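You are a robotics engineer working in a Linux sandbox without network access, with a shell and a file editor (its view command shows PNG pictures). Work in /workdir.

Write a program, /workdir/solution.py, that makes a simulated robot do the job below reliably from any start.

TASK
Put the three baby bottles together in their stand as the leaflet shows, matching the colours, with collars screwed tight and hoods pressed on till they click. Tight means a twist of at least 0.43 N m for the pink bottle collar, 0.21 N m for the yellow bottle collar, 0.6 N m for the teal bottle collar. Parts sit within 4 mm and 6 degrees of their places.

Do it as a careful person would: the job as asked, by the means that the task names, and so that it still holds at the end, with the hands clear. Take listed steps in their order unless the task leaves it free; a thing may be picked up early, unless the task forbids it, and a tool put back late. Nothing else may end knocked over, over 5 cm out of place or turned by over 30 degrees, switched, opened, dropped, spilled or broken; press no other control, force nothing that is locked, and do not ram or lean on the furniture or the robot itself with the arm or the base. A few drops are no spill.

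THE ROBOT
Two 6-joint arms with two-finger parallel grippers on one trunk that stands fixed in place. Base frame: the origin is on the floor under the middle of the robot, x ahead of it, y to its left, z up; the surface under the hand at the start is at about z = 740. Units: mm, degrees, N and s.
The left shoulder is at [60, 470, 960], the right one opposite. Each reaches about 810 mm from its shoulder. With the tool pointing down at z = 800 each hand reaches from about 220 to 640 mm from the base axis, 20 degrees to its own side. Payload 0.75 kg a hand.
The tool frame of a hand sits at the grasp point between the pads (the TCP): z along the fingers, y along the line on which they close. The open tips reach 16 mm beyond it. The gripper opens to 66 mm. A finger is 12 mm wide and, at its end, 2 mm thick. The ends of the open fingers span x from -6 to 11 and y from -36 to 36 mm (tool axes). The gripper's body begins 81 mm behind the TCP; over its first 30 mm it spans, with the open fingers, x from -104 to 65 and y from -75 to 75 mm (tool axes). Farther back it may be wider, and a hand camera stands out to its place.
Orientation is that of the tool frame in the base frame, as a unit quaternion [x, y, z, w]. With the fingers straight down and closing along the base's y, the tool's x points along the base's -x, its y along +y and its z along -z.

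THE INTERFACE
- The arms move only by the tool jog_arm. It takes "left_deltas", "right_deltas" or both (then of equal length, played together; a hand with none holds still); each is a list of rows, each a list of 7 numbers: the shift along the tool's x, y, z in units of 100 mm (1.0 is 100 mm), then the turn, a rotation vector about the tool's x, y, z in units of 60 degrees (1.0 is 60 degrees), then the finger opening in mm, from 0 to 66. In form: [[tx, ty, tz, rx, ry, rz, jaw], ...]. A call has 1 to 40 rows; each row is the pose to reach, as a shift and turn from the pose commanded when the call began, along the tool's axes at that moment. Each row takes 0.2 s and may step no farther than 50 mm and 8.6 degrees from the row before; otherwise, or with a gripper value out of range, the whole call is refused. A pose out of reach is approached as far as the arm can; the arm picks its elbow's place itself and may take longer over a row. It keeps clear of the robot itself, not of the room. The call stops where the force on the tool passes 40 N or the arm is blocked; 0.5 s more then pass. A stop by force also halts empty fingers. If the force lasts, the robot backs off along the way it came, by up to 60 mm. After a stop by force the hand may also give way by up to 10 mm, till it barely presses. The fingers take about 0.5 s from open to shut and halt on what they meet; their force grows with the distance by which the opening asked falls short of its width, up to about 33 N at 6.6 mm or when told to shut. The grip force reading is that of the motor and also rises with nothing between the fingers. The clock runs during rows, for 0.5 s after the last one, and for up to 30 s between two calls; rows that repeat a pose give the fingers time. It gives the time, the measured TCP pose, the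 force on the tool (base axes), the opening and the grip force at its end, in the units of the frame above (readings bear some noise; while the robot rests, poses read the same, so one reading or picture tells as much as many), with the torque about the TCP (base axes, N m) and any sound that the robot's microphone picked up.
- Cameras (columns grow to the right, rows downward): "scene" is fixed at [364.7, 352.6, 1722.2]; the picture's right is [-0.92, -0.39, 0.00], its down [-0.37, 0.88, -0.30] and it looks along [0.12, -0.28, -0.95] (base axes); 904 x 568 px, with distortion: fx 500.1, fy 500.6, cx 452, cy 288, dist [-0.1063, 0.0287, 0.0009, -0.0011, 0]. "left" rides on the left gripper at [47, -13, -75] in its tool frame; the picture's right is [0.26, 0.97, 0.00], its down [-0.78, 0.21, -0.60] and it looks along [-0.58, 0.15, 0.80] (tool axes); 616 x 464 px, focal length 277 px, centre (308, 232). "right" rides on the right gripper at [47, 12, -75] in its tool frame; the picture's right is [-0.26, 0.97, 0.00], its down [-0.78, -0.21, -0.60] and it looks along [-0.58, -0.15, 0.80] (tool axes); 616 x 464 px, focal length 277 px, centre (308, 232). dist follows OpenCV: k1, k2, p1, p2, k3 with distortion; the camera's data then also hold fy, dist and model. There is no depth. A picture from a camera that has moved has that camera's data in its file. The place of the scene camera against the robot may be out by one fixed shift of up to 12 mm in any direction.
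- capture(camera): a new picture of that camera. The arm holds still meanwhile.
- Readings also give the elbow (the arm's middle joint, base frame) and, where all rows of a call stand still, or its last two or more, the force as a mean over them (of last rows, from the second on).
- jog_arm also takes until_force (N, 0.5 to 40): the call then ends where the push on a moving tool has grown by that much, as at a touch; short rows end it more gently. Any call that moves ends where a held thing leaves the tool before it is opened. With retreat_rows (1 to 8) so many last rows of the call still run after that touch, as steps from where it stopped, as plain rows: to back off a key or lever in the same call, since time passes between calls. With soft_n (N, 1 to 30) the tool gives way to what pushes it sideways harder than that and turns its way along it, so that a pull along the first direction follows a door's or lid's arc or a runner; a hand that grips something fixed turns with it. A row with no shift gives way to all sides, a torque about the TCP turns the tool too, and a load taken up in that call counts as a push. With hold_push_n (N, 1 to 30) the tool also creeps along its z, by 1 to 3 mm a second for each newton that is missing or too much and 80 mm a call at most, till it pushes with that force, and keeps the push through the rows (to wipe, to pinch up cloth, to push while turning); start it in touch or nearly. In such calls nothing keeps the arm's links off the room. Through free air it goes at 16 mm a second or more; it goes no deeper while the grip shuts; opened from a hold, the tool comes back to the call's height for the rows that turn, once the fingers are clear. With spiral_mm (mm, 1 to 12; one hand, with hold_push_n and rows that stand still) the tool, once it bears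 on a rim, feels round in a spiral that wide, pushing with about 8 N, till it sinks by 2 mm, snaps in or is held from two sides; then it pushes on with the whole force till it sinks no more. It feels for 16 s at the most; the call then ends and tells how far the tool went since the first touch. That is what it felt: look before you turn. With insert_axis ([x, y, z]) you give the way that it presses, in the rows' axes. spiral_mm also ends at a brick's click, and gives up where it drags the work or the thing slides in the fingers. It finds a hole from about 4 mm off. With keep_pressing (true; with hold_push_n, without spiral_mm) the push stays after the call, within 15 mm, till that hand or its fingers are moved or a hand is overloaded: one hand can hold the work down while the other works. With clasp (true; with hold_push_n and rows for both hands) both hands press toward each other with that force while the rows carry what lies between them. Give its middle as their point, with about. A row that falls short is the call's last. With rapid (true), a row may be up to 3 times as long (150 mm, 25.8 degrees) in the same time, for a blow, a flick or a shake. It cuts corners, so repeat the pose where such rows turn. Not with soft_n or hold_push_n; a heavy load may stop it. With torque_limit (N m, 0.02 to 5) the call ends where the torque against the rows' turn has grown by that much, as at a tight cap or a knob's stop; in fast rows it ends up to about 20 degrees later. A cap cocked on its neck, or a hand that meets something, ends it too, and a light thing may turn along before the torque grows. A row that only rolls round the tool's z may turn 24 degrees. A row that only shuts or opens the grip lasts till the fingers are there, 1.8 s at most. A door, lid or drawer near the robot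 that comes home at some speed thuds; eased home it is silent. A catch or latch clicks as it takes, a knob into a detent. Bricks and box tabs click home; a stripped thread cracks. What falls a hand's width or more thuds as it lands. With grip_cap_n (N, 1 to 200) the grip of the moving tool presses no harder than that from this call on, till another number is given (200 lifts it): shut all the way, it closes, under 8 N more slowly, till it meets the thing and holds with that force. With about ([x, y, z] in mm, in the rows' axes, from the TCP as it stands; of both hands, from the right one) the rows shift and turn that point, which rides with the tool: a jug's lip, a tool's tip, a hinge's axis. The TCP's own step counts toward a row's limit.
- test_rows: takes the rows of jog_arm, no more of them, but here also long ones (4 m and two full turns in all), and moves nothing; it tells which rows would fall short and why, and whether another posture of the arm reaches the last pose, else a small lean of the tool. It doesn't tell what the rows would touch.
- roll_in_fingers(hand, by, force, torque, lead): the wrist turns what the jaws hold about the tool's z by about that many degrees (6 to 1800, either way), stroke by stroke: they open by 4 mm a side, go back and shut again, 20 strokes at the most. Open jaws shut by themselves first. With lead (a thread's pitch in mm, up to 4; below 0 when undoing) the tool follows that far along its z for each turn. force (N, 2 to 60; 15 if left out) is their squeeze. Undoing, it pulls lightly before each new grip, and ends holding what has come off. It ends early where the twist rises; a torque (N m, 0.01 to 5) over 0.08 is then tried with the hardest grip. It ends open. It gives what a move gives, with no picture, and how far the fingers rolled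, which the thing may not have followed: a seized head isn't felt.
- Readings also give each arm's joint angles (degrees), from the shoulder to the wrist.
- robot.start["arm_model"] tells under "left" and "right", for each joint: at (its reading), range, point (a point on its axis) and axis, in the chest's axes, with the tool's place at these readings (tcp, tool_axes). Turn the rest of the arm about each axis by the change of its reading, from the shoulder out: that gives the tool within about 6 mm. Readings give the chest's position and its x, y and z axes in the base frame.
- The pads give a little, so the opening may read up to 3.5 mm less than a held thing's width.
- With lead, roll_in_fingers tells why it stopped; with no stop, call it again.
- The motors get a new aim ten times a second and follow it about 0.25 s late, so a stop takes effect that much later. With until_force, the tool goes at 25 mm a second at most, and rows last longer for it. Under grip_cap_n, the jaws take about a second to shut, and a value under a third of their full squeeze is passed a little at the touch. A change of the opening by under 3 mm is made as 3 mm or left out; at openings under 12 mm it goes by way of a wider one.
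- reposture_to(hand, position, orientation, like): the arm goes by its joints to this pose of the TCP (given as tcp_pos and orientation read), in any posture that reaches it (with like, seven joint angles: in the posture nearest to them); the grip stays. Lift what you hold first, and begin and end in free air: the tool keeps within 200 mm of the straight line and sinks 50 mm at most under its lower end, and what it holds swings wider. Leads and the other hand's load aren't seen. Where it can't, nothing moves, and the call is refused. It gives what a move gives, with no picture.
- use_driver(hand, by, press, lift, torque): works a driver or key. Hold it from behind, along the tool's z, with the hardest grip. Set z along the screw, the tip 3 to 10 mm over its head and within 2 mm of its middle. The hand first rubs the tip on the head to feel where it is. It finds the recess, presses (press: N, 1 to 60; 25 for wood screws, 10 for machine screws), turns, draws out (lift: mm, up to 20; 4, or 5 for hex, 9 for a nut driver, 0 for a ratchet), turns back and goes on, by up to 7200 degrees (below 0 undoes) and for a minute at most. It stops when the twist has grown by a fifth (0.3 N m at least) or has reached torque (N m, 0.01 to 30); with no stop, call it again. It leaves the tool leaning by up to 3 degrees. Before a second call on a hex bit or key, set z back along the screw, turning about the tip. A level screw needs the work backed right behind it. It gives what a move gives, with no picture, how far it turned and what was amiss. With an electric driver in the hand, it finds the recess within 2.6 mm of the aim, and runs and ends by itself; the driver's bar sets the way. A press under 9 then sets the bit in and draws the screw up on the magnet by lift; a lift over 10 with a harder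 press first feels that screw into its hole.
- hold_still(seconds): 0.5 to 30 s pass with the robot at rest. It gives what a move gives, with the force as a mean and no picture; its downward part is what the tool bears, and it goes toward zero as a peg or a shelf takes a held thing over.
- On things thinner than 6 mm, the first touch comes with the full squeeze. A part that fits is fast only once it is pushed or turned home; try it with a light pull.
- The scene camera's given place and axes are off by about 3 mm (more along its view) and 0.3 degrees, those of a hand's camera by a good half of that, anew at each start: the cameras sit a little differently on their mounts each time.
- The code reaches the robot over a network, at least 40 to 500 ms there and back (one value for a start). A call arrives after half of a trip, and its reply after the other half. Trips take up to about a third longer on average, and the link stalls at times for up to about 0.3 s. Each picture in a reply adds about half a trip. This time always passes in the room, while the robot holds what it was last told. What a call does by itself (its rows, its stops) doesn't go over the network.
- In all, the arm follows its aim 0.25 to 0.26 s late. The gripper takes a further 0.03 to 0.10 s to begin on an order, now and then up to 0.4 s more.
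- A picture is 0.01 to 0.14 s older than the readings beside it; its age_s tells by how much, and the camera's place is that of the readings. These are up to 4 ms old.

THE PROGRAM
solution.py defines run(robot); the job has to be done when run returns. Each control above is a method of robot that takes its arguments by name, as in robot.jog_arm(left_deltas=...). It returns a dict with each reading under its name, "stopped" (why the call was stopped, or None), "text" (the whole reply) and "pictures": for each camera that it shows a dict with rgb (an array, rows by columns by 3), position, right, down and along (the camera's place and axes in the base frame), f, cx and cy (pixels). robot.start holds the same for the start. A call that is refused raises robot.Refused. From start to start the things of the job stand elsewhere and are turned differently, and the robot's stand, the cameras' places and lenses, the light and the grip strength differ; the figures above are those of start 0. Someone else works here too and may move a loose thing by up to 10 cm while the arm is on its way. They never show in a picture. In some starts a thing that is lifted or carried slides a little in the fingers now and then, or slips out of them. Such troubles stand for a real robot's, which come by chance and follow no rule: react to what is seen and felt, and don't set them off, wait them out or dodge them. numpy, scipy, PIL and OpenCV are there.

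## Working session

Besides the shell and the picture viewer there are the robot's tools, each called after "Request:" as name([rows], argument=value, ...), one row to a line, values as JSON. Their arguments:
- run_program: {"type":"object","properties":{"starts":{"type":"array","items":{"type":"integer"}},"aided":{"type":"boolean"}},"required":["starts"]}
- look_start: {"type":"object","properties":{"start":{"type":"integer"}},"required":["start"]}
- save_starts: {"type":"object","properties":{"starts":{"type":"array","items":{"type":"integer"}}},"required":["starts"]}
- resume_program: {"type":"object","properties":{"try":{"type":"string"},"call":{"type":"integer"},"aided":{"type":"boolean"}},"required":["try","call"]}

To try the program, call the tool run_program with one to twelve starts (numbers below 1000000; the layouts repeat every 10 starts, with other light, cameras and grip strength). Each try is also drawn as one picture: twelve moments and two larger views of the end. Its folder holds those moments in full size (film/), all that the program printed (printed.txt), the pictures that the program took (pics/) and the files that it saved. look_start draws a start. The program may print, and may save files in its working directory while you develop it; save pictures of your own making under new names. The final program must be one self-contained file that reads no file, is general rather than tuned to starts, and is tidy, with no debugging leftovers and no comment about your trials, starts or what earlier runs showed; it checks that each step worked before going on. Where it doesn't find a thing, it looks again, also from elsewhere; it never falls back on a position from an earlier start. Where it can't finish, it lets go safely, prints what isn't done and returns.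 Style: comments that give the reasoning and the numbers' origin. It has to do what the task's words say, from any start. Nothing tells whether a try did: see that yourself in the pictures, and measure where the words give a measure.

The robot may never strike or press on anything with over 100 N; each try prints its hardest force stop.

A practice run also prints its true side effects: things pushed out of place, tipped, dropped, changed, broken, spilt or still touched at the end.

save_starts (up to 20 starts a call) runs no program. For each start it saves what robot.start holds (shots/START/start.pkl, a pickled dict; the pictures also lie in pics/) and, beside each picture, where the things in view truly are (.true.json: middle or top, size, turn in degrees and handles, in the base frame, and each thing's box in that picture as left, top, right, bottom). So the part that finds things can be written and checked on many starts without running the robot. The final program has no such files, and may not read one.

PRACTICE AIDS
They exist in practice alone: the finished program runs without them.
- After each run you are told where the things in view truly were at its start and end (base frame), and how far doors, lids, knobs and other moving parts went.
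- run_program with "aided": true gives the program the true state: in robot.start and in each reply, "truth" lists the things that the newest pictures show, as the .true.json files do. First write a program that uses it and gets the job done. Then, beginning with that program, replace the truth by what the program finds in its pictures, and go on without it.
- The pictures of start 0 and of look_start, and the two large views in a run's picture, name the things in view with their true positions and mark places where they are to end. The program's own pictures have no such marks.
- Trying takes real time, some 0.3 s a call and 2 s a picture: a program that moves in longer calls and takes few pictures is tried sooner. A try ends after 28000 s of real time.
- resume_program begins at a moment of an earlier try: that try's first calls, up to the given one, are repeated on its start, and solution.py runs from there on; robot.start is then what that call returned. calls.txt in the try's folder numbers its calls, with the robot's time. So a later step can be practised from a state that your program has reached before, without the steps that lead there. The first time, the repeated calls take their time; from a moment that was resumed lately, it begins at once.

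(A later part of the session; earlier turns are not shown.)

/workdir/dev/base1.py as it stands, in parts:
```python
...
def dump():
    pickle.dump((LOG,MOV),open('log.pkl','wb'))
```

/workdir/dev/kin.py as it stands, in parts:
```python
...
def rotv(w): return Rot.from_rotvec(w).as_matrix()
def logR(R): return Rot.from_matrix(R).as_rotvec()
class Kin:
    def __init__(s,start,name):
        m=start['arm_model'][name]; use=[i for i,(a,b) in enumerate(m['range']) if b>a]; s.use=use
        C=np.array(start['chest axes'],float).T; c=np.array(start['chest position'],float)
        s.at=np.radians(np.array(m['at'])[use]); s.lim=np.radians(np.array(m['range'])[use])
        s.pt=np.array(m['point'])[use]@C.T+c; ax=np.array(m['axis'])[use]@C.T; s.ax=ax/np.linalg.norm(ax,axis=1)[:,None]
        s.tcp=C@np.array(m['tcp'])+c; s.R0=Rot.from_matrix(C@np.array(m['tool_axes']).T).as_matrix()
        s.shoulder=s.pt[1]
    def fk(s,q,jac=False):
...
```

View /tmp/a.png

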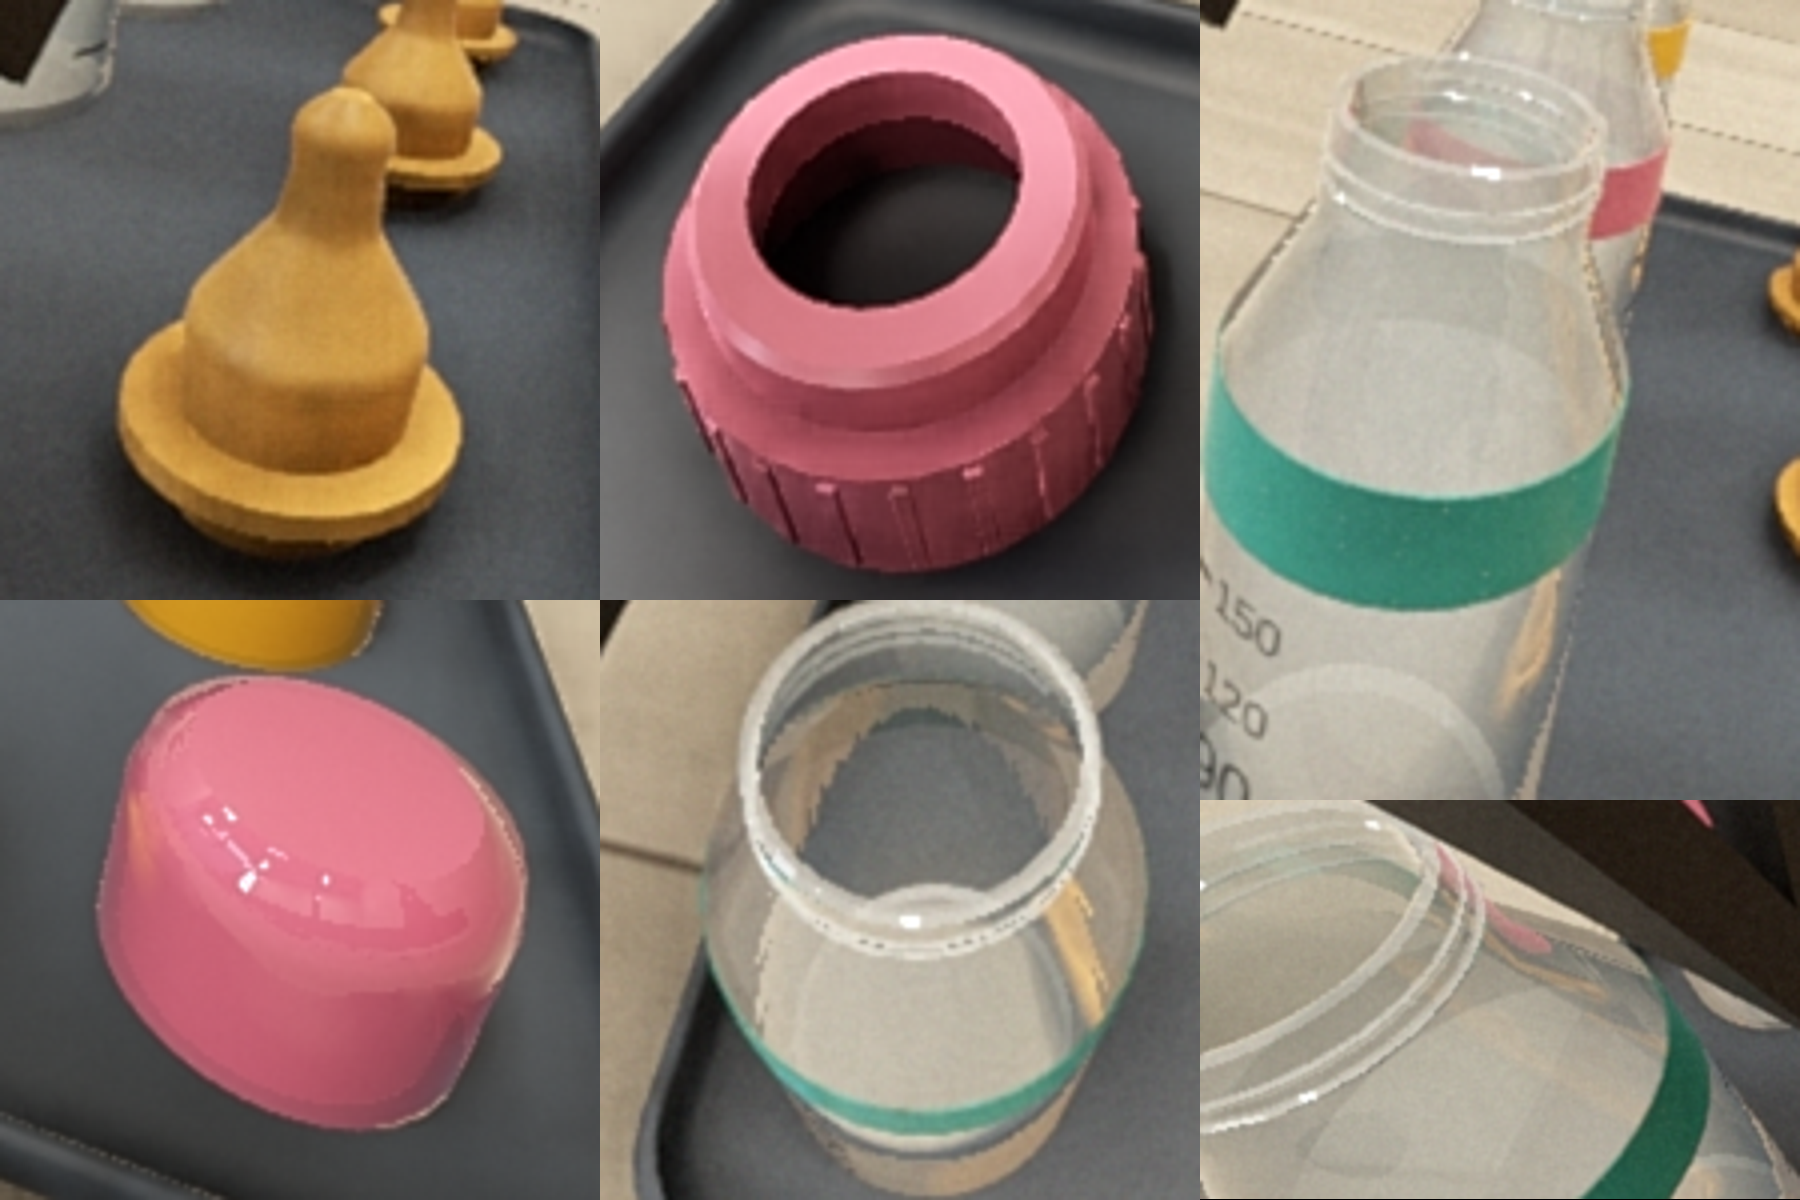

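```bash
cd /workdir; cat > dev/vis0.py <<'EOF'
import numpy as np, cv2
from scipy.spatial.transform import Rotation as Rot
from scipy.ndimage import map_coordinates
from kin import rotv, logR
G=dict(col_r=23.7,col_h=13.,sp_r=19.5,hole=13.,hood_r0=23.,hood_r1=22.,hood_z1=33.,hood_r2=19.5,hood_z2=40.,hood_r3=14.,
       plug=13.,fl_z0=6.,fl_z1=9.,body=12.,body_z=19.,nip=5.,nip_z=30.,band0=72.,band1=85.,band_r=27.,well=29.5,pitch=86.,tray_r=18.,tray_w=85.,tray_l=130.,tray_h=13.,st_l=135.,st_w=42.)
def profile(kind,g=G):
    if kind=='collar': return [(0,0),(g['col_r'],0),(g['col_r'],g['col_h']),(g['sp_r'],g['col_h']),(g['sp_r'],19),(g['sp_r']-1,20),(0,20)]
    if kind=='hood': return [(0,0),(g['hood_r0'],0),(g['hood_r1'],g['hood_z1']),(g['hood_r2'],g['hood_z2']),(g['hood_r3'],43),(0,43)]
    if kind=='teat': return [(0,0),(g['plug'],0),(g['plug'],g['fl_z0']),(17.5,g['fl_z0']),(17.5,g['fl_z1']),(g['body'],g['fl_z1']),(g['body'],g['body_z']),(g['nip'],g['nip_z']),(g['nip'],39),(g['nip']*.7,42),(0,43)]
    if kind=='bottle': return [(0,0),(27,0),(27,87),(17.5,106),(17.5,118),(0,118)]
W={'pink':(1,-1,0),'yellow':(1,0,-1),'teal':(-1,1,0),'teat':(1,0,-1),'dark':(-.33,-.34,-.33),'wood':(1,0,-1),'light':(.33,.34,.33)}
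class Cam:
    def __init__(s,pic):
        s.rgb=pic['rgb']; s.c=np.array(pic['position'],float); s.R=Rot.from_matrix(np.array([pic['right'],pic['down'],pic['along']]).T).as_matrix()
        s.f=np.array([pic['f'],pic.get('fy',pic['f'])]); s.o=np.array([pic['cx'],pic['cy']])-0.5; s.dist=pic.get('dist'); s.h,s.w=s.rgb.shape[:2]
        s.img=cv2.GaussianBlur(s.rgb.astype(np.float32),(0,0),0.7)
    def proj(s,P):
        X=(P-s.c)@s.R; z=np.maximum(X[...,2:],5); x=X[...,:2]/z
        if s.dist is not None:
            k1,k2,p1,p2,k3=s.dist; r2=np.minimum((x**2).sum(-1,keepdims=True),2); a,b=x[...,:1],x[...,1:]
            x=x*(1+k1*r2+k2*r2**2+k3*r2**3)+np.concatenate([2*p1*a*b+p2*(r2+2*a*a),p1*(r2+2*b*b)+2*p2*a*b],-1)
        return x*s.f+s.o
def ring(r,z,a): return np.c_[r*np.cos(a),r*np.sin(a),np.full(len(a),z)]
def radial(a,nr=1,nz=0): return np.c_[nr*np.cos(a),nr*np.sin(a),np.full(len(a),nz)]
def rrect(g,z,n=None):
    r=g['tray_r'];P=[];N=[]
    for k,(sx,sy) in enumerate(((1,1),(-1,1),(-1,-1),(1,-1))):
        a=np.radians(90*k+np.linspace(0,90,5)); c=np.array([sx*(g['tray_w']-r),sy*(g['tray_l']-r),0]); P.append(ring(r,z,a)+c); N.append(radial(a))
    Q=[];M=[]
    for k in range(4):
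        Q.append(P[k]);M.append(N[k]); t=np.linspace(0,1,16)[1:-1,None]; Q.append(P[k][-1]*(1-t)+P[(k+1)%4][0]*t); M.append(np.repeat(N[k][-1:],14,0))
    return np.vstack(Q),np.vstack(M)
def outline(kind,col,C,g=G):
    """local points, tangents, colour functional, valid, type (0 silhouette, 1 inner)"""
    out=[]
    def add(P,T,w,ok,inner): out.append((P,T,np.repeat([W[w]],len(P),0)*1.0,np.broadcast_to(ok,len(P)),np.full(len(P),inner)))
    a=np.arange(48)*np.pi/24; d=np.hypot(*C[:2]); f0=np.arctan2(C[1],C[0]); tan=np.c_[-np.sin(a),np.cos(a),0*a]
    if kind in('collar','hood','teat'):
        pr=np.array(profile(kind,g),float); front=[]
        for (r0,z0),(r1,z1) in zip(pr,pr[1:]):
            nr,nz=z1-z0,r0-r1; front.append(nr*(d*np.cos(a-f0)-r0)+nz*(C[2]-z0)>0)
            if nr>0.5:
                k=(r0-nz*(C[2]-z0)/nr)/d; n=int(np.ceil(nr/4)) if g is G or True else 0; n=4; t=(np.arange(n)+.5)/n
                for sg in (1,-1):
                    f=f0+sg*np.arccos(np.clip(k,-1,1)); r=r0+t*(r1-r0)
                    add(np.c_[r*np.cos(f),r*np.sin(f),z0+t*nr],np.repeat([[-nz*np.cos(f)*-sg,-nz*np.sin(f)*-sg,nr*-sg]],n,0)*-1,col,(abs(k)<1)&(nr>3),0)
        for i in range(1,len(pr)-1):
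            sg=np.where(front[i],1,-1)[:,None]; add(ring(*pr[i],a),tan*sg,col,front[i-1]!=front[i],0)
        if kind=='collar': add(ring(g['hole'],20,a),-tan,'light',True,1)
    if kind=='bottle':
        ok=(d*np.cos(a-f0)-27)>0.25*d
        add(ring(g['band_r'],g['band0'],a),tan,col,ok,1); add(ring(g['band_r'],g['band1'],a),-tan,col,ok,1)
    if kind=='tray':
        P,N=rrect(g,g['tray_h']); add(P,np.c_[-N[:,1],N[:,0],0*N[:,0]],'dark',((C-P)*N).sum(1)<0.15*np.linalg.norm(C-P,axis=1),0)
    if kind=='stand':
        for k in(-1,0,1): add(ring(g['well'],36,a)+[k*g['pitch'],0,0],-tan,'light',True,1)
        cs=np.array([[1,1],[-1,1],[-1,-1],[1,-1]])*[g['st_l'],g['st_w']]
        for k in range(4):
            A,B=cs[k],cs[(k+1)%4]; n=30 if k%2==0 else 12; t=(np.arange(n)[:,None]+.5)/n; xy=A+t*(B-A); T=np.r_[B-A,0]; fr=np.dot([T[1],-T[0]],C[:2]-A)>0
            add(np.c_[xy,np.full(n,36)],np.repeat([T],n,0),'light' if fr else 'wood',True,int(fr))
            add(np.c_[xy,np.full(n,0)],np.repeat([T],n,0),'wood',fr,0)
    return [np.concatenate(x) for x in zip(*out)]
def hulls(kind):
    a=np.arange(24)*np.pi/12
    if kind=='tray': return [np.vstack([rrect(G,0)[0],rrect(G,14)[0]])]
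    if kind=='stand': return [np.array([[x*135,y*42,z] for x in(-1,1) for y in(-1,1) for z in(0,36)],float)]
    pr=profile(kind); return [np.vstack([ring(*p,a),ring(*q,a)]) for p,q in zip(pr,pr[1:]) if q[1]>p[1]]
def labels(cam,things):
    lab=np.full((cam.h,cam.w),-1,np.int32)
    order=sorted(range(len(things)),key=lambda i:(things[i]['kind']!='tray',-np.linalg.norm((things[i]['p']-cam.c)[:2])))
    for i in order:
        t=things[i]
        for H in hulls(t['kind']):
            P=H@t['R'].T+t['p']
            if ((P-cam.c)@cam.R[:,2]).max()<10: continue
            cv2.fillConvexPoly(lab,cv2.convexHull(np.clip(cam.proj(P)*8,-1e5,1e5).astype(np.int32)),i,shift=3)
    return lab,np.argsort(order)
def samples(cam,things,mask=None):
    lab,rank=labels(cam,things); out=[]
    if mask is not None: lab[mask]=len(things)
    rank=np.r_[rank,999,-1]
    for i,t in enumerate(things):
        P,T,w,ok,inner=outline(t['kind'],t['col'],(cam.c-t['p'])@t['R'])
        Pw=P@t['R'].T+t['p']; u=cam.proj(Pw); T=T/np.linalg.norm(T,axis=1)[:,None]; tn=cam.proj(Pw+0.1*T@t['R'].T)-u; tn/=np.linalg.norm(tn,axis=1)[:,None]+1e-9
        n=np.c_[-tn[:,1],tn[:,0]]
        ok=ok&((Pw-cam.c)@cam.R[:,2]>20)&(u>5).all(1)&(u[:,0]<cam.w-6)&(u[:,1]<cam.h-6)
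        def at(v): v=np.clip(np.round(v).astype(int),0,[cam.w-1,cam.h-1]); return lab[v[:,1],v[:,0]]
        li,lo=at(u-2*n),at(u+2.5*n)
        ok&=(li==i)&np.where(inner==1,lo==i,(rank[lo]<rank[i]))
        k=np.nonzero(ok)[0]; out.append((np.full(len(k),i),k,Pw[k],u[k],n[k],w[k]))
    return [np.concatenate(x) for x in zip(*out)]
def search(cam,u,n,w,L):
    s=np.arange(-L-1,L+1.01,0.5); xy=(u[:,None]+s[None,:,None]*n[:,None]).astype(np.float32)
    v=(cv2.remap(cam.img,xy[...,0],xy[...,1],cv2.INTER_LINEAR,borderMode=cv2.BORDER_REPLICATE)*w[:,None]).sum(-1)
    g=v[:,:-2]-v[:,2:]; s=s[1:-1]; k=np.clip((g*np.exp(-.5*(s/(1.2*L))**2)).argmax(1),1,len(s)-2); r=np.arange(len(u))
    a,b,c=g[r,k-1],g[r,k],g[r,k+1]; off=s[k]+0.5*np.clip(0.5*(a-c)/np.minimum(a-2*b+c,-1e-6),-1,1)
    return off,np.where((b>=a)&(b>=c),b,0)
def fitcam(cam,things,mask=None,sp=15,sr=5):
    c0,R0=cam.c.copy(),cam.R.copy()
    for L in (16,12,8,6,4,3,2,2):
        i,k,P,u,n,w=samples(cam,things,mask)
        if len(u)<20: return None
        off,g=search(cam,u,n,w,L); ok=g>4; P,u,n,off,g=P[ok],u[ok],n[ok],off[ok],g[ok]; tg=u+off[:,None]*n
        for it in range(4):
            u=cam.proj(P); r=((tg-u)*n).sum(1); J=[]
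            for e in np.eye(3): J.append(((cam.proj(P-0.01*e)-u)*n).sum(1)/0.01)
            for e in np.eye(3): J.append(((cam.proj(P-1e-5*np.cross(e,P-cam.c))-u)*n).sum(1)/1e-5)
            J=np.array(J).T; sg=max(0.4,L/4); wt=np.minimum(g/15,1)/(1+(r/sg)**2)**2/sg**2/4
            Pi=np.diag(np.r_[[sp**-2.]*3,[np.radians(sr)**-2]*3]); H=J.T@(J*wt[:,None])+Pi
            d=np.linalg.solve(H,J.T@(wt*r)+Pi@np.r_[c0-cam.c,logR(R0@cam.R.T)]); cam.c=cam.c+d[:3]; cam.R=rotv(d[3:])@cam.R
    return dict(n=len(r),inl=(abs(r)<1).mean(),sd=np.sqrt(np.diag(np.linalg.inv(H))),i=i[ok],k=k[ok],tg=tg,nrm=n,g=g,r=r)
def coarse(cam,things,mask=None,rng=8):
    R0=cam.R.copy(); best=(-1,None)
    i,k,P,u,n,w=samples(cam,things,None)
    if len(u)<20: return
    im=cv2.GaussianBlur(cam.img,(0,0),2)
    for a in np.arange(-rng,rng+.1,1):
      for b in np.arange(-rng,rng+.1,1):
        for c in (-4,-2,0,2,4):
            cam.R=R0@rotv(np.radians([a,b,c])); u=cam.proj(P); xy=np.stack([u-2*n,u+2*n],1).astype(np.float32)
            v=(cv2.remap(im,xy[...,0],xy[...,1],cv2.INTER_LINEAR,borderMode=cv2.BORDER_REPLICATE)*w[:,None]).sum(-1); sc=np.clip(v[:,0]-v[:,1],-10,30).mean()
            if sc>best[0]: best=(sc,cam.R)
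    cam.R=best[1] if best[1] is not None else R0
def from_truth(tr):
    out=[]
    for t in tr:
        nm=t['name']; kind=[k for k in('stand','tray','collar','hood','teat','bottle',nm) if k in nm][0]
        if kind=='leaflet': continue
        col=[c for c in('pink','yellow','teal','teat','') if c in nm][0]
        out.append(dict(kind=kind,col=col,p=np.array([*t['centre'][:2],t['foot_top_z'][0]]),R=Rot.from_euler('z',t['yaw'],degrees=True).as_matrix()))
    return out
def draw(cam,things,mask=None,sc=2):
    im=cv2.resize(cam.rgb,None,fx=sc,fy=sc,interpolation=cv2.INTER_CUBIC); i,k,P,u,n,w=samples(cam,things,mask)
    for a,b in zip(u,n):
        a=(a+.5)*sc-.5; cv2.line(im,tuple((a*8).astype(int)),tuple(((a+3*b)*8).astype(int)),(0,0,255),1,shift=3); cv2.circle(im,tuple((a*8).astype(int)),8,(255,0,0),-1,shift=3)
    return im
EOF
cat > /tmp/t.py <<'EOF'
import sys,pickle,json; sys.path.insert(0,'dev')
from vis0 import *
from PIL import Image
np.set_printoptions(suppress=True,linewidth=200,precision=1)
LOG,MOV=pickle.load(open('runs/003_start0/log.pkl','rb'))
th=from_truth(json.load(open('shots/0/pics/000_scene.true.json'))['things'])
masks={}
for h in('left','right'):
    m=np.max([l['pic']['rgb'].max(-1) for l in LOG if l['cam']==h],0)<125
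    masks[h]=cv2.dilate(cv2.morphologyEx(m.astype(np.uint8),cv2.MORPH_OPEN,np.ones((5,5))),np.ones((7,7)))>0
pickle.dump(masks,open('dev/masks.pkl','wb'))
ims=[]
for j in (0,1,6,19,27,30):
    l=LOG[j]; cam=Cam(l['pic']); c0,R0=cam.c.copy(),cam.R.copy(); m=masks.get(l['cam'])
    if j: coarse(cam,th,m)
    r=fitcam(cam,th,m); print(j,r['n'],r['inl'],cam.c-c0,np.degrees(logR(cam.R@R0.T)))
    if j in(1,6,19,30): ims.append(draw(cam,th,m,2)[:720,150:1050])
Image.fromarray(np.vstack([np.hstack(ims[:2]),np.hstack(ims[2:])])).save('/tmp/a.png')
EOF
python3 /tmp/t.py
```

```text
0 957 0.9059561128526645 [-0.7  2.1 -1.7] [-0.  -0.  -0.1]
1 438 0.9223744292237442 [ 3.7 -4.2  2.7] [ 4.   2.7 -1.2]
6 223 0.8161434977578476 [ 3.1 -3.4  1.4] [ 3.8  2.6 -2. ]
19 325 0.8492307692307692 [ 0.8 -2.  -1.6] [-0.8 -0.5 -0.1]
27 172 0.8662790697674418 [-3.4 -1.5 -2.9] [-1.6 -1.  -0.2]
30 168 0.8035714285714286 [-6.9 -1.3 -2.2] [0.3 0.8 0.2]
```

View /tmp/a.png

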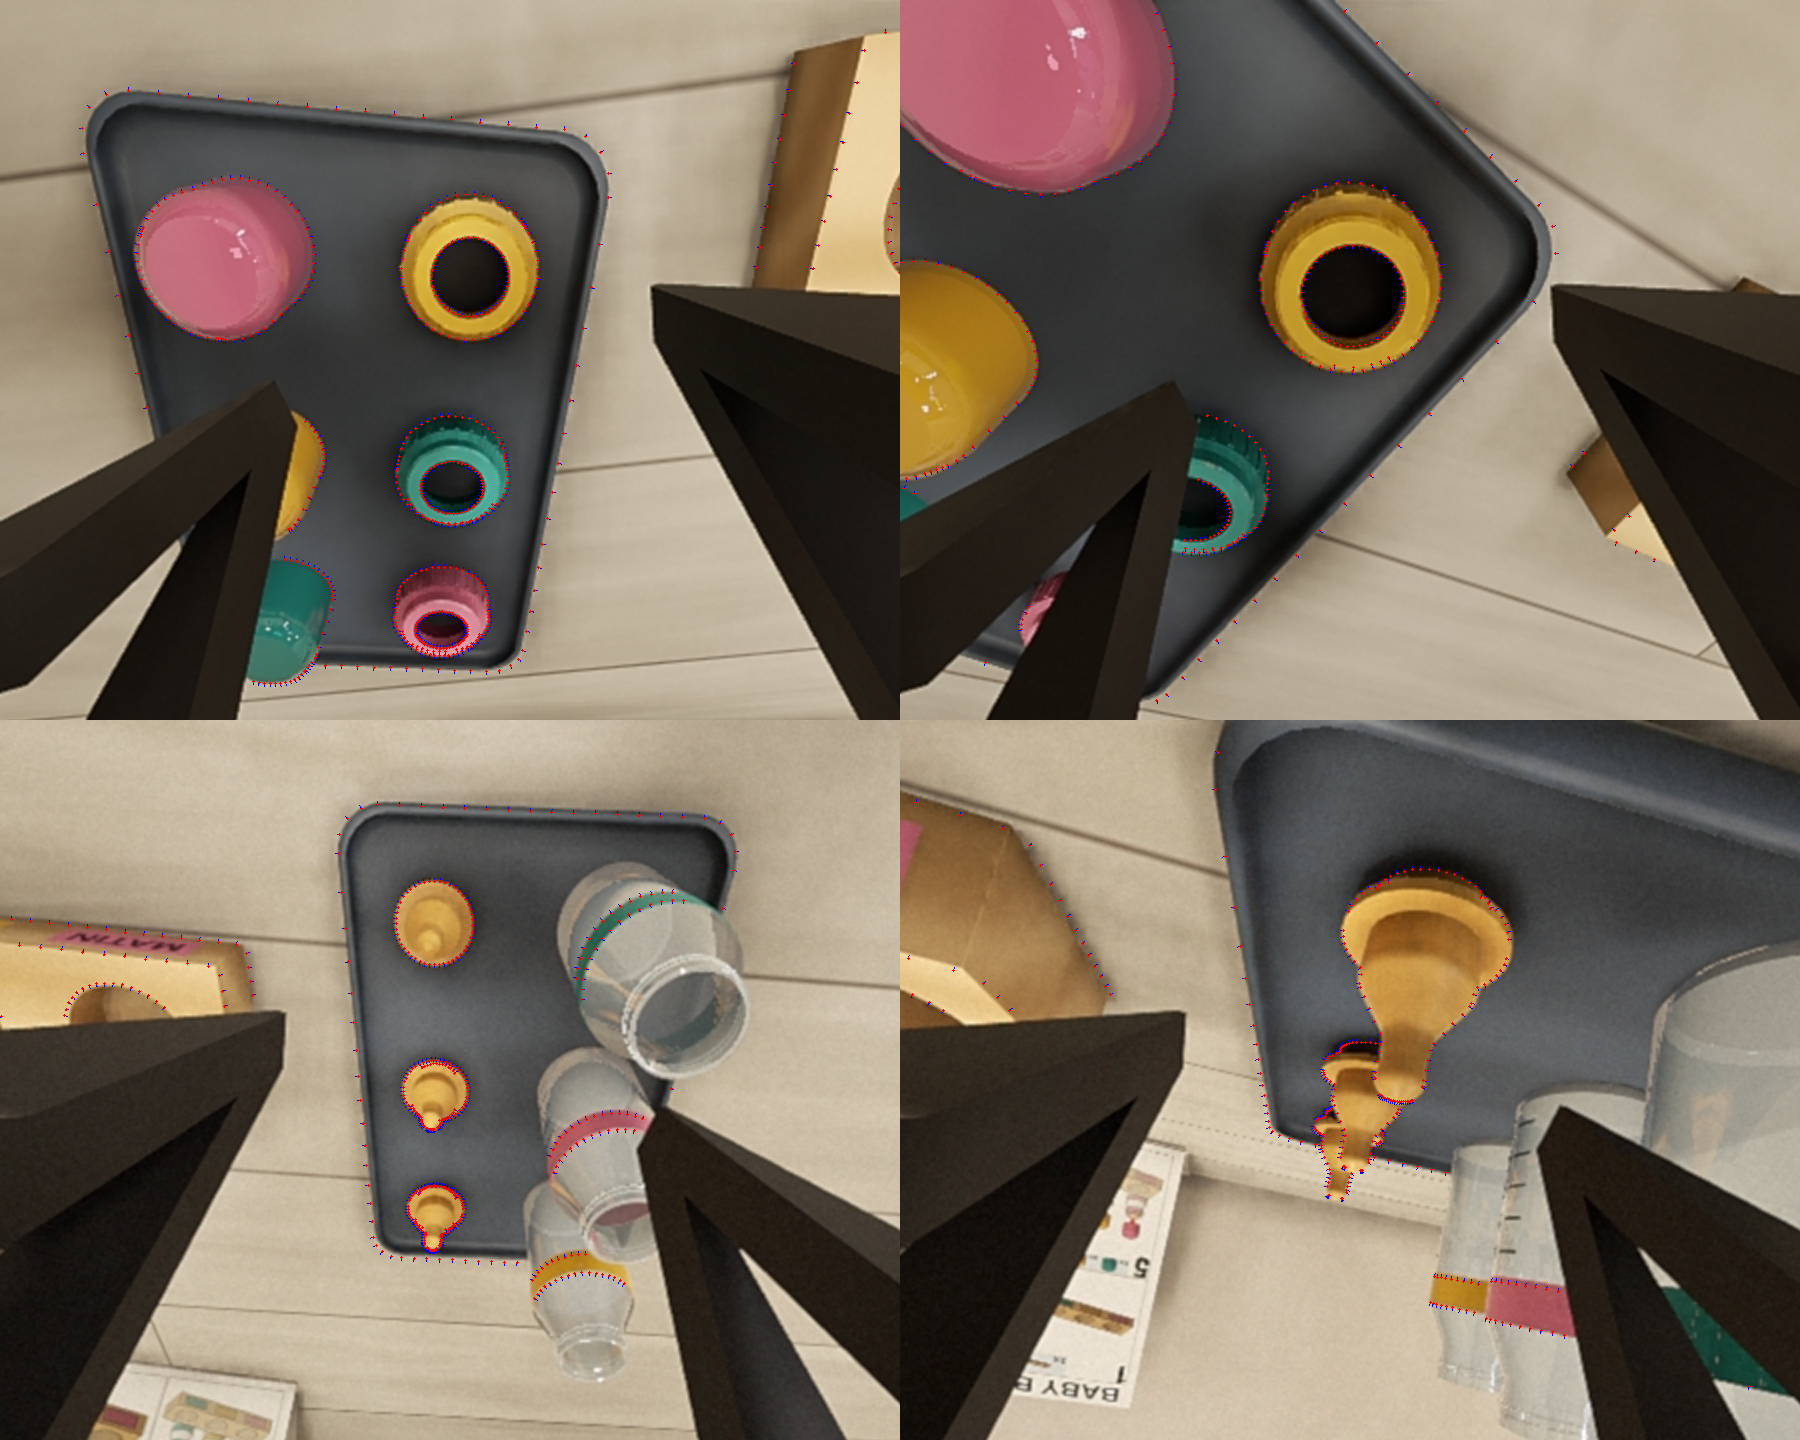

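```bash
cd /workdir; cat > dev/bundle.py <<'EOF'
import sys,pickle,json,copy; sys.path.insert(0,'dev')
from vis0 import *
np.set_printoptions(suppress=True,linewidth=200,precision=1)
LOG,MOV=pickle.load(open('runs/003_start0/log.pkl','rb'))
th=from_truth(json.load(open('shots/0/pics/000_scene.true.json'))['things']); th0=copy.deepcopy(th)
masks=pickle.load(open('dev/masks.pkl','rb'))
cams={}
for j,l in enumerate(LOG):
    if j in(15,16,17,33,34,35): continue
    cam=Cam(l['pic']); m=masks.get(l['cam'])
    if j: coarse(cam,th,m)
    cams[j]=cam
keys=list(G); G0=dict(G)
for outer in range(5):
    nG=len(keys); nT=3*len(th); H=np.zeros((nG+nT,)*2); b=np.zeros(nG+nT)
    for j,cam in cams.items():
        f=fitcam(cam,th,masks.get(LOG[j]['cam']),30,10); cam.fit=f
        def pts(g):
            P=np.zeros((len(f['i']),3))
            for i in set(f['i']):
                t=th[i]; s=f['i']==i; P[s]=outline(t['kind'],t['col'],(cam.c-t['p'])@t['R'],g)[0][f['k'][s]]@t['R'].T+t['p']
            return P
        P=pts(G); u=cam.proj(P); n=f['nrm']; r=((f['tg']-u)*n).sum(1); D=lambda Q,e:((cam.proj(Q)-u)*n).sum(1)/e
        Jc=[D(P-.01*e,.01) for e in np.eye(3)]+[D(P-1e-5*np.cross(e,P-cam.c),1e-5) for e in np.eye(3)]
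        Jg=[D(pts({**G,k:G[k]+.001}),.001) for k in keys]
        for i,t in enumerate(th):
            s=(f['i']==i); Jg+=[D(P+[.01,0,0],.01)*s,D(P+[0,.01,0],.01)*s,D(P+1e-5*np.cross([0,0,1],P-t['p']),1e-5)*s*np.pi/180]
        wt=np.sqrt(np.minimum(f['g']/15,1)/(1+(r/1.0)**2)**2); Jc=np.array(Jc).T*wt[:,None]; Jg=np.array(Jg).T*wt[:,None]; r=r*wt
        Q,_=np.linalg.qr(Jc); Jg=Jg-Q@(Q.T@Jg); H+=Jg.T@Jg; b+=Jg.T@r
    pr=np.r_[[1/1.5**2]*nG,[1/.2**2]*nT]; pr[[keys.index('st_l'),keys.index('st_w')]]=100
    x0=np.r_[[G0[k]-G[k] for k in keys],np.ravel([[*(a['p']-t['p'])[:2],np.degrees(logR(a['R']@t['R'].T)[2])] for a,t in zip(th0,th)])]
    d=np.linalg.solve(H+np.diag(pr),b+pr*x0)
    for k,x in zip(keys,d): G[k]+=x
    for t,x in zip(th,d[nG:].reshape(-1,3)): t['p']=t['p']+[x[0],x[1],0]; t['R']=rotv([0,0,np.radians(x[2])])@t['R']
print({k:round(float(v),1) for k,v in G.items()})
out=[]
for j,cam in cams.items():
    if not j: continue
    l=LOG[j]; c=Cam(l['pic']); dR=cam.R@c.R.T; ptrue=cam.c+dR@(l['p']-c.c)
    out.append(dict(j=j,arm=l['cam'],q=l['q'],p=l['p'],R=l['R'],pt=ptrue,Rt=dR@l['R'],sd=cam.fit['sd'],F=l['F'],T=l['T']))
    print(j,'%.2f'%cam.fit['inl'],'q',np.degrees(l['q']).round(0),'dp',ptrue-l['p'],'dR',np.degrees(logR(dR)),'tool',np.degrees(l['R'].T@logR(dR)),'sd %.1f %.2f'%(cam.fit['sd'][:3].max(),np.degrees(cam.fit['sd'][3:].max())))
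pickle.dump(out,open('dev/poses0.pkl','wb'))
EOF
time python3 dev/bundle.py
```

```text
{'col_r': 23.7, 'col_h': 13.1, 'sp_r': 20.2, 'hole': 13.4, 'hood_r0': 23.2, 'hood_r1': 22.4, 'hood_z1': 31.6, 'hood_r2': 20.9, 'hood_z2': 37.8, 'hood_r3': 12.2, 'plug': 12.6, 'fl_z0': 7.3, 'fl_z1': 10.3, 'body': 12.6, 'body_z': 19.2, 'nip': 5.3, 'nip_z': 30.1, 'band0': 69.2, 'band1': 84.1, 'band_r': 26.9, 'well': 28.0, 'pitch': 88.0, 'tray_r': 20.4, 'tray_w': 84.9, 'tray_l': 129.9, 'tray_h': 12.4, 'st_l': 135.0, 'st_w': 42.0}
1 0.98 q [38. 33. 77. -0. 73. 38.] dp [-0.1 -0.6  0.3] dR [ 4.4  2.7 -1.2] tool [-4.4  2.7  0.9] sd 0.4 0.09
2 0.98 q [38. 33. 77.  0. 73. -2.] dp [-0.7  0.3  0.6] dR [ 4.4  2.7 -1.2] tool [-5.2 -0.7  0.9] sd 0.4 0.11
3 0.97 q [ 38.  33.  77.   0.  73. -42.] dp [-1.7  0.4  0.8] dR [ 4.4  2.9 -1.2] tool [-3.7 -3.8  0.9] sd 0.3 0.07
4 0.97 q [ 38.  33.  77.   0.  73. -92.] dp [-2.3 -0.3  0.8] dR [ 4.4  3.3 -1.1] tool [ 0.3 -5.5  0.9] sd 0.6 0.16
5 0.99 q [38. 33. 77. -0. 73. 88.] dp [-0.2 -1.8  0. ] dR [ 4.   2.8 -1.2] tool [-0.5  4.9  0.9] sd 0.6 0.16
6 0.98 q [38. 36. 82. -0. 63.  3.] dp [ 0.  -0.4  0.3] dR [ 4.1  2.4 -1.7] tool [-4.8 -0.4  1.7] sd 0.3 0.11
7 0.98 q [30. 46. 64. -0. 71.  0.] dp [ 0.4 -0.7 -0.1] dR [ 4.8  2.  -1.2] tool [-5.2 -0.6  1.1] sd 0.4 0.14
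8 0.91 q [28. 42. 78.  1. 43. -2.] dp [ 4.3 -4.7  0.5] dR [ 3.9  1.8 -1.9] tool [-3.5 -0.4  3.1] sd 0.4 0.19
9 0.96 q [24. 42. 80.  1. 29. -2.] dp [ 6.1 -8.6 -0.1] dR [ 3.6  1.3 -2.4] tool [-2.2 -0.4  3.9] sd 1.1 0.45
10 0.99 q [32. 26. 99.  0. 57.  2.] dp [ 0.1  0.4 -0.6] dR [ 4.2  2.  -2.3] tool [-4.7 -0.4  2.1] sd 0.3 0.09
11 0.99 q [32. 36. 81.  1. 84.  2.] dp [-2.   2.2 -0.5] dR [ 5.1  2.4 -1.8] tool [-5.9 -0.4 -0.3] sd 0.4 0.11
12 0.97 q [38. 18. 82.  0. 83.  8.] dp [-2.   0.7  0. ] dR [ 4.6  2.9 -0.3] tool [-5.4  0.2  0. ] sd 0.8 0.16
13 0.98 q [48. 18. 90. -1. 53.  4.] dp [ 1.9 -2.2  1.5] dR [ 3.3  2.9 -1.1] tool [-3.8 -0.3  2.5] sd 0.4 0.08
14 1.00 q [51. 50. 58. -1. 44.  2.] dp [ 6.1 -4.9  3.1] dR [ 3.   2.9 -1.3] tool [-3.  -0.4  3.1] sd 0.3 0.16
18 0.95 q [  52.   15.  111.  154.  -34. -131.] dp [ 3.5 -6.2 -1.8] dR [ 2.6  2.5 -2.5] tool [-1.8  1.5  3.7] sd 0.4 0.12
19 0.98 q [19. 13. 94.  0. 73. -1.] dp [-0.1 -2.6 -3.3] dR [-0.9 -1.3 -0.3] tool [ 0.4 -1.6  0.3] sd 0.5 0.10
20 0.98 q [22. 23. 98.  0. 58.  1.] dp [-0.1 -3.  -3.1] dR [-0.9 -1.3 -0.1] tool [ 0.4 -1.6  0.1] sd 0.4 0.13
21 0.98 q [20. 15. 94.  0. 73. 39.] dp [ 0.4 -2.5 -3.1] dR [-0.7 -1.3 -0.2] tool [ 1.1 -1.   0.3] sd 0.7 0.13
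22 0.97 q [ 20.  15.  94.   0.  73. -50.] dp [-1.1 -3.  -2.9] dR [-0.9 -1.2 -0.2] tool [-0.8 -1.3  0.2] sd 0.4 0.09
23 0.99 q [  20.   15.   94.    0.   73. -100.] dp [-1.2 -1.7 -2.6] dR [-1.  -0.9 -0.3] tool [-1.3 -0.4  0.3] sd 0.5 0.11
24 0.95 q [15. 20. 91.  3. 50. -6.] dp [ 1.  -2.2 -1.4] dR [-0.7 -1.4 -0.2] tool [ 0.3 -1.5  0.2] sd 0.7 0.17
25 0.98 q [11. 19. 98.  1. 64.  0.] dp [ 0.4 -2.1 -3. ] dR [-0.7 -1.5 -0.1] tool [ 0.4 -1.6  0.2] sd 0.4 0.10
26 0.98 q [36. 24. 87.  0. 69.  6.] dp [-1.5 -4.5 -3.1] dR [-1.  -1.  -0.2] tool [ 0.4 -1.4  0.2] sd 0.6 0.18
27 0.96 q [39. 38. 73.  0. 69.  9.] dp [-1.4 -4.1 -2.8] dR [-1.1 -0.8 -0.2] tool [ 0.5 -1.2  0.2] sd 0.4 0.14
28 1.00 q [44. 40. 76. -2. 44.  5.] dp [-1.2 -4.7 -1. ] dR [-1.  -0.8 -0.1] tool [ 0.3 -1.3  0. ] sd 0.4 0.15
29 0.96 q [ 43.  17. 124. -81.  15.  99.] dp [-3.4 -4.7 -2.2] dR [-0.7  0.3 -0.5] tool [ 0.9  0.  -0.1] sd 0.3 0.10
30 0.94 q [  30.   20.  136. -145.   24.  162.] dp [-3.6 -1.  -4.2] dR [ 0.2  0.8 -0. ] tool [0.  0.8 0. ] sd 0.3 0.09
31 0.98 q [ 28.  -0. 119. -16.  35.  29.] dp [ 0.5 -3.6 -0.6] dR [-0.8 -1.1 -0.3] tool [ 0.7 -1.3 -0. ] sd 0.6 0.09
32 0.98 q [ 15.  -6. 142. -75.   3.  79.] dp [-1.  -4.7 -0.4] dR [-0.9 -0.4 -0.5] tool [ 0.9 -0.5 -0.2] sd 0.4 0.08
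real	0m59.235s
user	1m13.437s
sys	0m0.258s
```

```bash
cd /workdir; cat > /tmp/t.py <<'EOF'
import sys,pickle; sys.path.insert(0,'dev')
from kin import *
from scipy.optimize import least_squares
np.set_printoptions(suppress=True,linewidth=200,precision=2)
st=pickle.load(open('shots/0/start.pkl','rb')); D=pickle.load(open('dev/poses0.pkl','rb'))
for arm in('right','left'):
    k=Kin(st,arm); d=[x for x in D if x['arm']==arm]
    def model(x,o):
        q=o['q']; p0,R0,J,P=k.fk(q,True)
        lever=J[2]/500   # gravity lever of the tool
        dq=np.radians(x[:6]+x[15:21]*lever+x[21:27]*np.sign(J[3:].T@o['T']))
        p1,R1=k.fk(q+dq); p=o['p']+p1-p0+x[12:15]; R=R1@R0.T@o['R']
        return p+R@x[6:9],R@rotv(np.radians(x[9:12]))
    for name,sd in (('offsets+mount',np.r_[[5]*6,[2]*3,[.3]*3,[1e-3]*15]),('+shift',np.r_[[5]*6,[2]*3,[.3]*3,[5]*3,[1e-3]*12]),('+sag',np.r_[[5]*6,[2]*3,[.3]*3,[1e-3]*3,[2]*6,[1e-3]*6]),('+shift+sag',np.r_[[5]*6,[2]*3,[.3]*3,[5]*3,[2]*6,[1e-3]*6]),('all',np.r_[[5]*6,[2]*3,[.3]*3,[5]*3,[2]*6,[1e-3]*3,[.5]*3])):
        def res(x):
            r=[]
            for o in d:
                p,R=model(x,o); r.append(np.r_[(o['pt']-p)/.5,np.degrees(logR(o['Rt']@R.T))/.15])
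            return np.r_[np.ravel(r),x/sd]
        s=least_squares(res,np.zeros(27)); r=s.fun[:-27].reshape(-1,6)*np.r_[[.5]*3,[.15]*3]
        print(arm,name,'rms',np.sqrt((r**2).mean(0)),'\n   off',s.x[:6],'mount',s.x[6:12],'shift',s.x[12:15],'sag',s.x[15:21],s.x[24:])
EOF
python3 /tmp/t.py
```

```text
right offsets+mount rms [0.71 0.62 0.85 0.17 0.18 0.08] 
   off [-1.96 -0.52  0.33  5.11  0.23 -2.5 ] mount [-1.14  0.24  2.99 -0.31 -0.37 -0.01] shift [-0. -0. -0.] sag [ 0.  0.  0. -0. -0.  0.] [-0.  0. -0.]
right +shift rms [0.43 0.31 0.69 0.08 0.13 0.07] 
   off [-1.47 -0.17 -0.22  5.27  0.27 -2.09] mount [-1.28  0.52  2.77 -0.14 -0.26 -0.01] shift [ 1.   -5.58 -0.15] sag [-0.  0.  0. -0. -0.  0.] [-0. -0. -0.]
right +sag rms [0.74 0.63 0.64 0.18 0.15 0.09] 
   off [-1.97 -0.68  0.96  5.11  0.25 -2.52] mount [-1.09  0.24  3.   -0.3  -0.4  -0.01] shift [ 0. -0. -0.] sag [ 0.   -0.18  1.18 -1.99 -1.7   0.  ] [-0.  0. -0.]
right +shift+sag rms [0.33 0.32 0.55 0.09 0.11 0.08] 
   off [-1.46 -0.68  0.87  5.3   0.3  -2.09] mount [-1.15  0.53  1.55 -0.12 -0.29 -0.01] shift [ 1.87 -5.19 -2.07] sag [ 0.   -0.33  1.64 -0.28 -1.44  0.  ] [-0. -0. -0.]
right all rms [0.32 0.29 0.55 0.07 0.1  0.08] 
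   off [-1.47 -0.64  0.83  5.27  0.31 -2.1 ] mount [-1.16  0.63  1.6  -0.14 -0.29 -0.01] shift [ 1.74 -5.18 -1.96] sag [ 0.   -0.31  1.6  -0.01 -1.52  0.  ] [-0.05 -0.02 -0.03]
left offsets+mount rms [0.43 0.73 0.75 0.12 0.1  0.07] 
   off [ 0.1  -0.54  0.64  0.42 -1.13 -0.26] mount [-0.11 -1.08  3.71 -0.08 -0.39  0.  ] shift [-0.  0.  0.] sag [ 0. -0.  0. -0. -0. -0.] [ 0.  0. -0.]
left +shift rms [0.12 0.2  0.27 0.08 0.08 0.05] 
   off [-0.1   0.14 -0.26  0.47 -1.12 -0.48] mount [-0.55 -0.95  3.38 -0.06 -0.21  0.  ] shift [-4.98  0.71  0.18] sag [-0. -0. -0.  0. -0. -0.] [0. 0. 0.]
left +sag rms [0.42 0.73 0.46 0.12 0.08 0.06] 
   off [ 0.1  -1.19  1.06  0.43 -1.15 -0.28] mount [-0.18 -1.06  4.07 -0.09 -0.36  0.  ] shift [-0.  0. -0.] sag [-0.   -0.62  0.61 -0.72 -0.29  0.  ] [ 0.  0. -0.]
left +shift+sag rms [0.12 0.2  0.27 0.08 0.07 0.05] 
   off [-0.1   0.1  -0.3   0.47 -1.13 -0.48] mount [-0.56 -0.94  3.47 -0.06 -0.21  0.  ] shift [-4.98  0.7   0.26] sag [ 0.   -0.04 -0.09  0.02  0.03 -0.  ] [0. 0. 0.]
left all rms [0.14 0.19 0.27 0.08 0.06 0.05] 
   off [-0.1   0.11 -0.32  0.47 -1.13 -0.49] mount [-0.54 -0.85  3.57 -0.06 -0.21  0.  ] shift [-5.04  0.56  0.35] sag [ 0.   -0.02 -0.13  0.04  0.1   0.  ] [ 0.02  0.02 -0.01]
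```

```bash
cd /workdir; cat > /tmp/t.py <<'EOF'
import sys,pickle,json; sys.path.insert(0,'dev')
from vis0 import *
from PIL import Image
ims=[]
for s in (0,11,2,3,4,5,6,7,8,9):
    d=pickle.load(open(f'shots/{s}/start.pkl','rb')); cam=Cam(d['pictures']['scene'])
    X,Y=np.meshgrid(np.arange(1100,-100,-2.5),np.arange(700,-700,-2.5),indexing='ij'); u=cam.proj(np.stack([X,Y,X*0+740],-1)).astype(np.float32)
    im=cv2.remap(cam.rgb,u[...,0],u[...,1],cv2.INTER_LINEAR)
    for x in range(0,1100,100): cv2.line(im,(0,int((1100-x)/2.5)),(600,int((1100-x)/2.5)),(255,0,0) if x==300 else (0,0,255),1) if x in(0,100,200,300) else 0
    cv2.line(im,(280,0),(280,500),(0,0,255)); cv2.putText(im,str(s),(5,20),0,.7,(255,0,255),2)
    ims.append(im)
Image.fromarray(np.vstack([np.hstack(ims[:3]),np.hstack(ims[3:6]),np.hstack(ims[6:9])])).save('/tmp/a.png')
EOF
python3 /tmp/t.py
```

```text
(no output)
```

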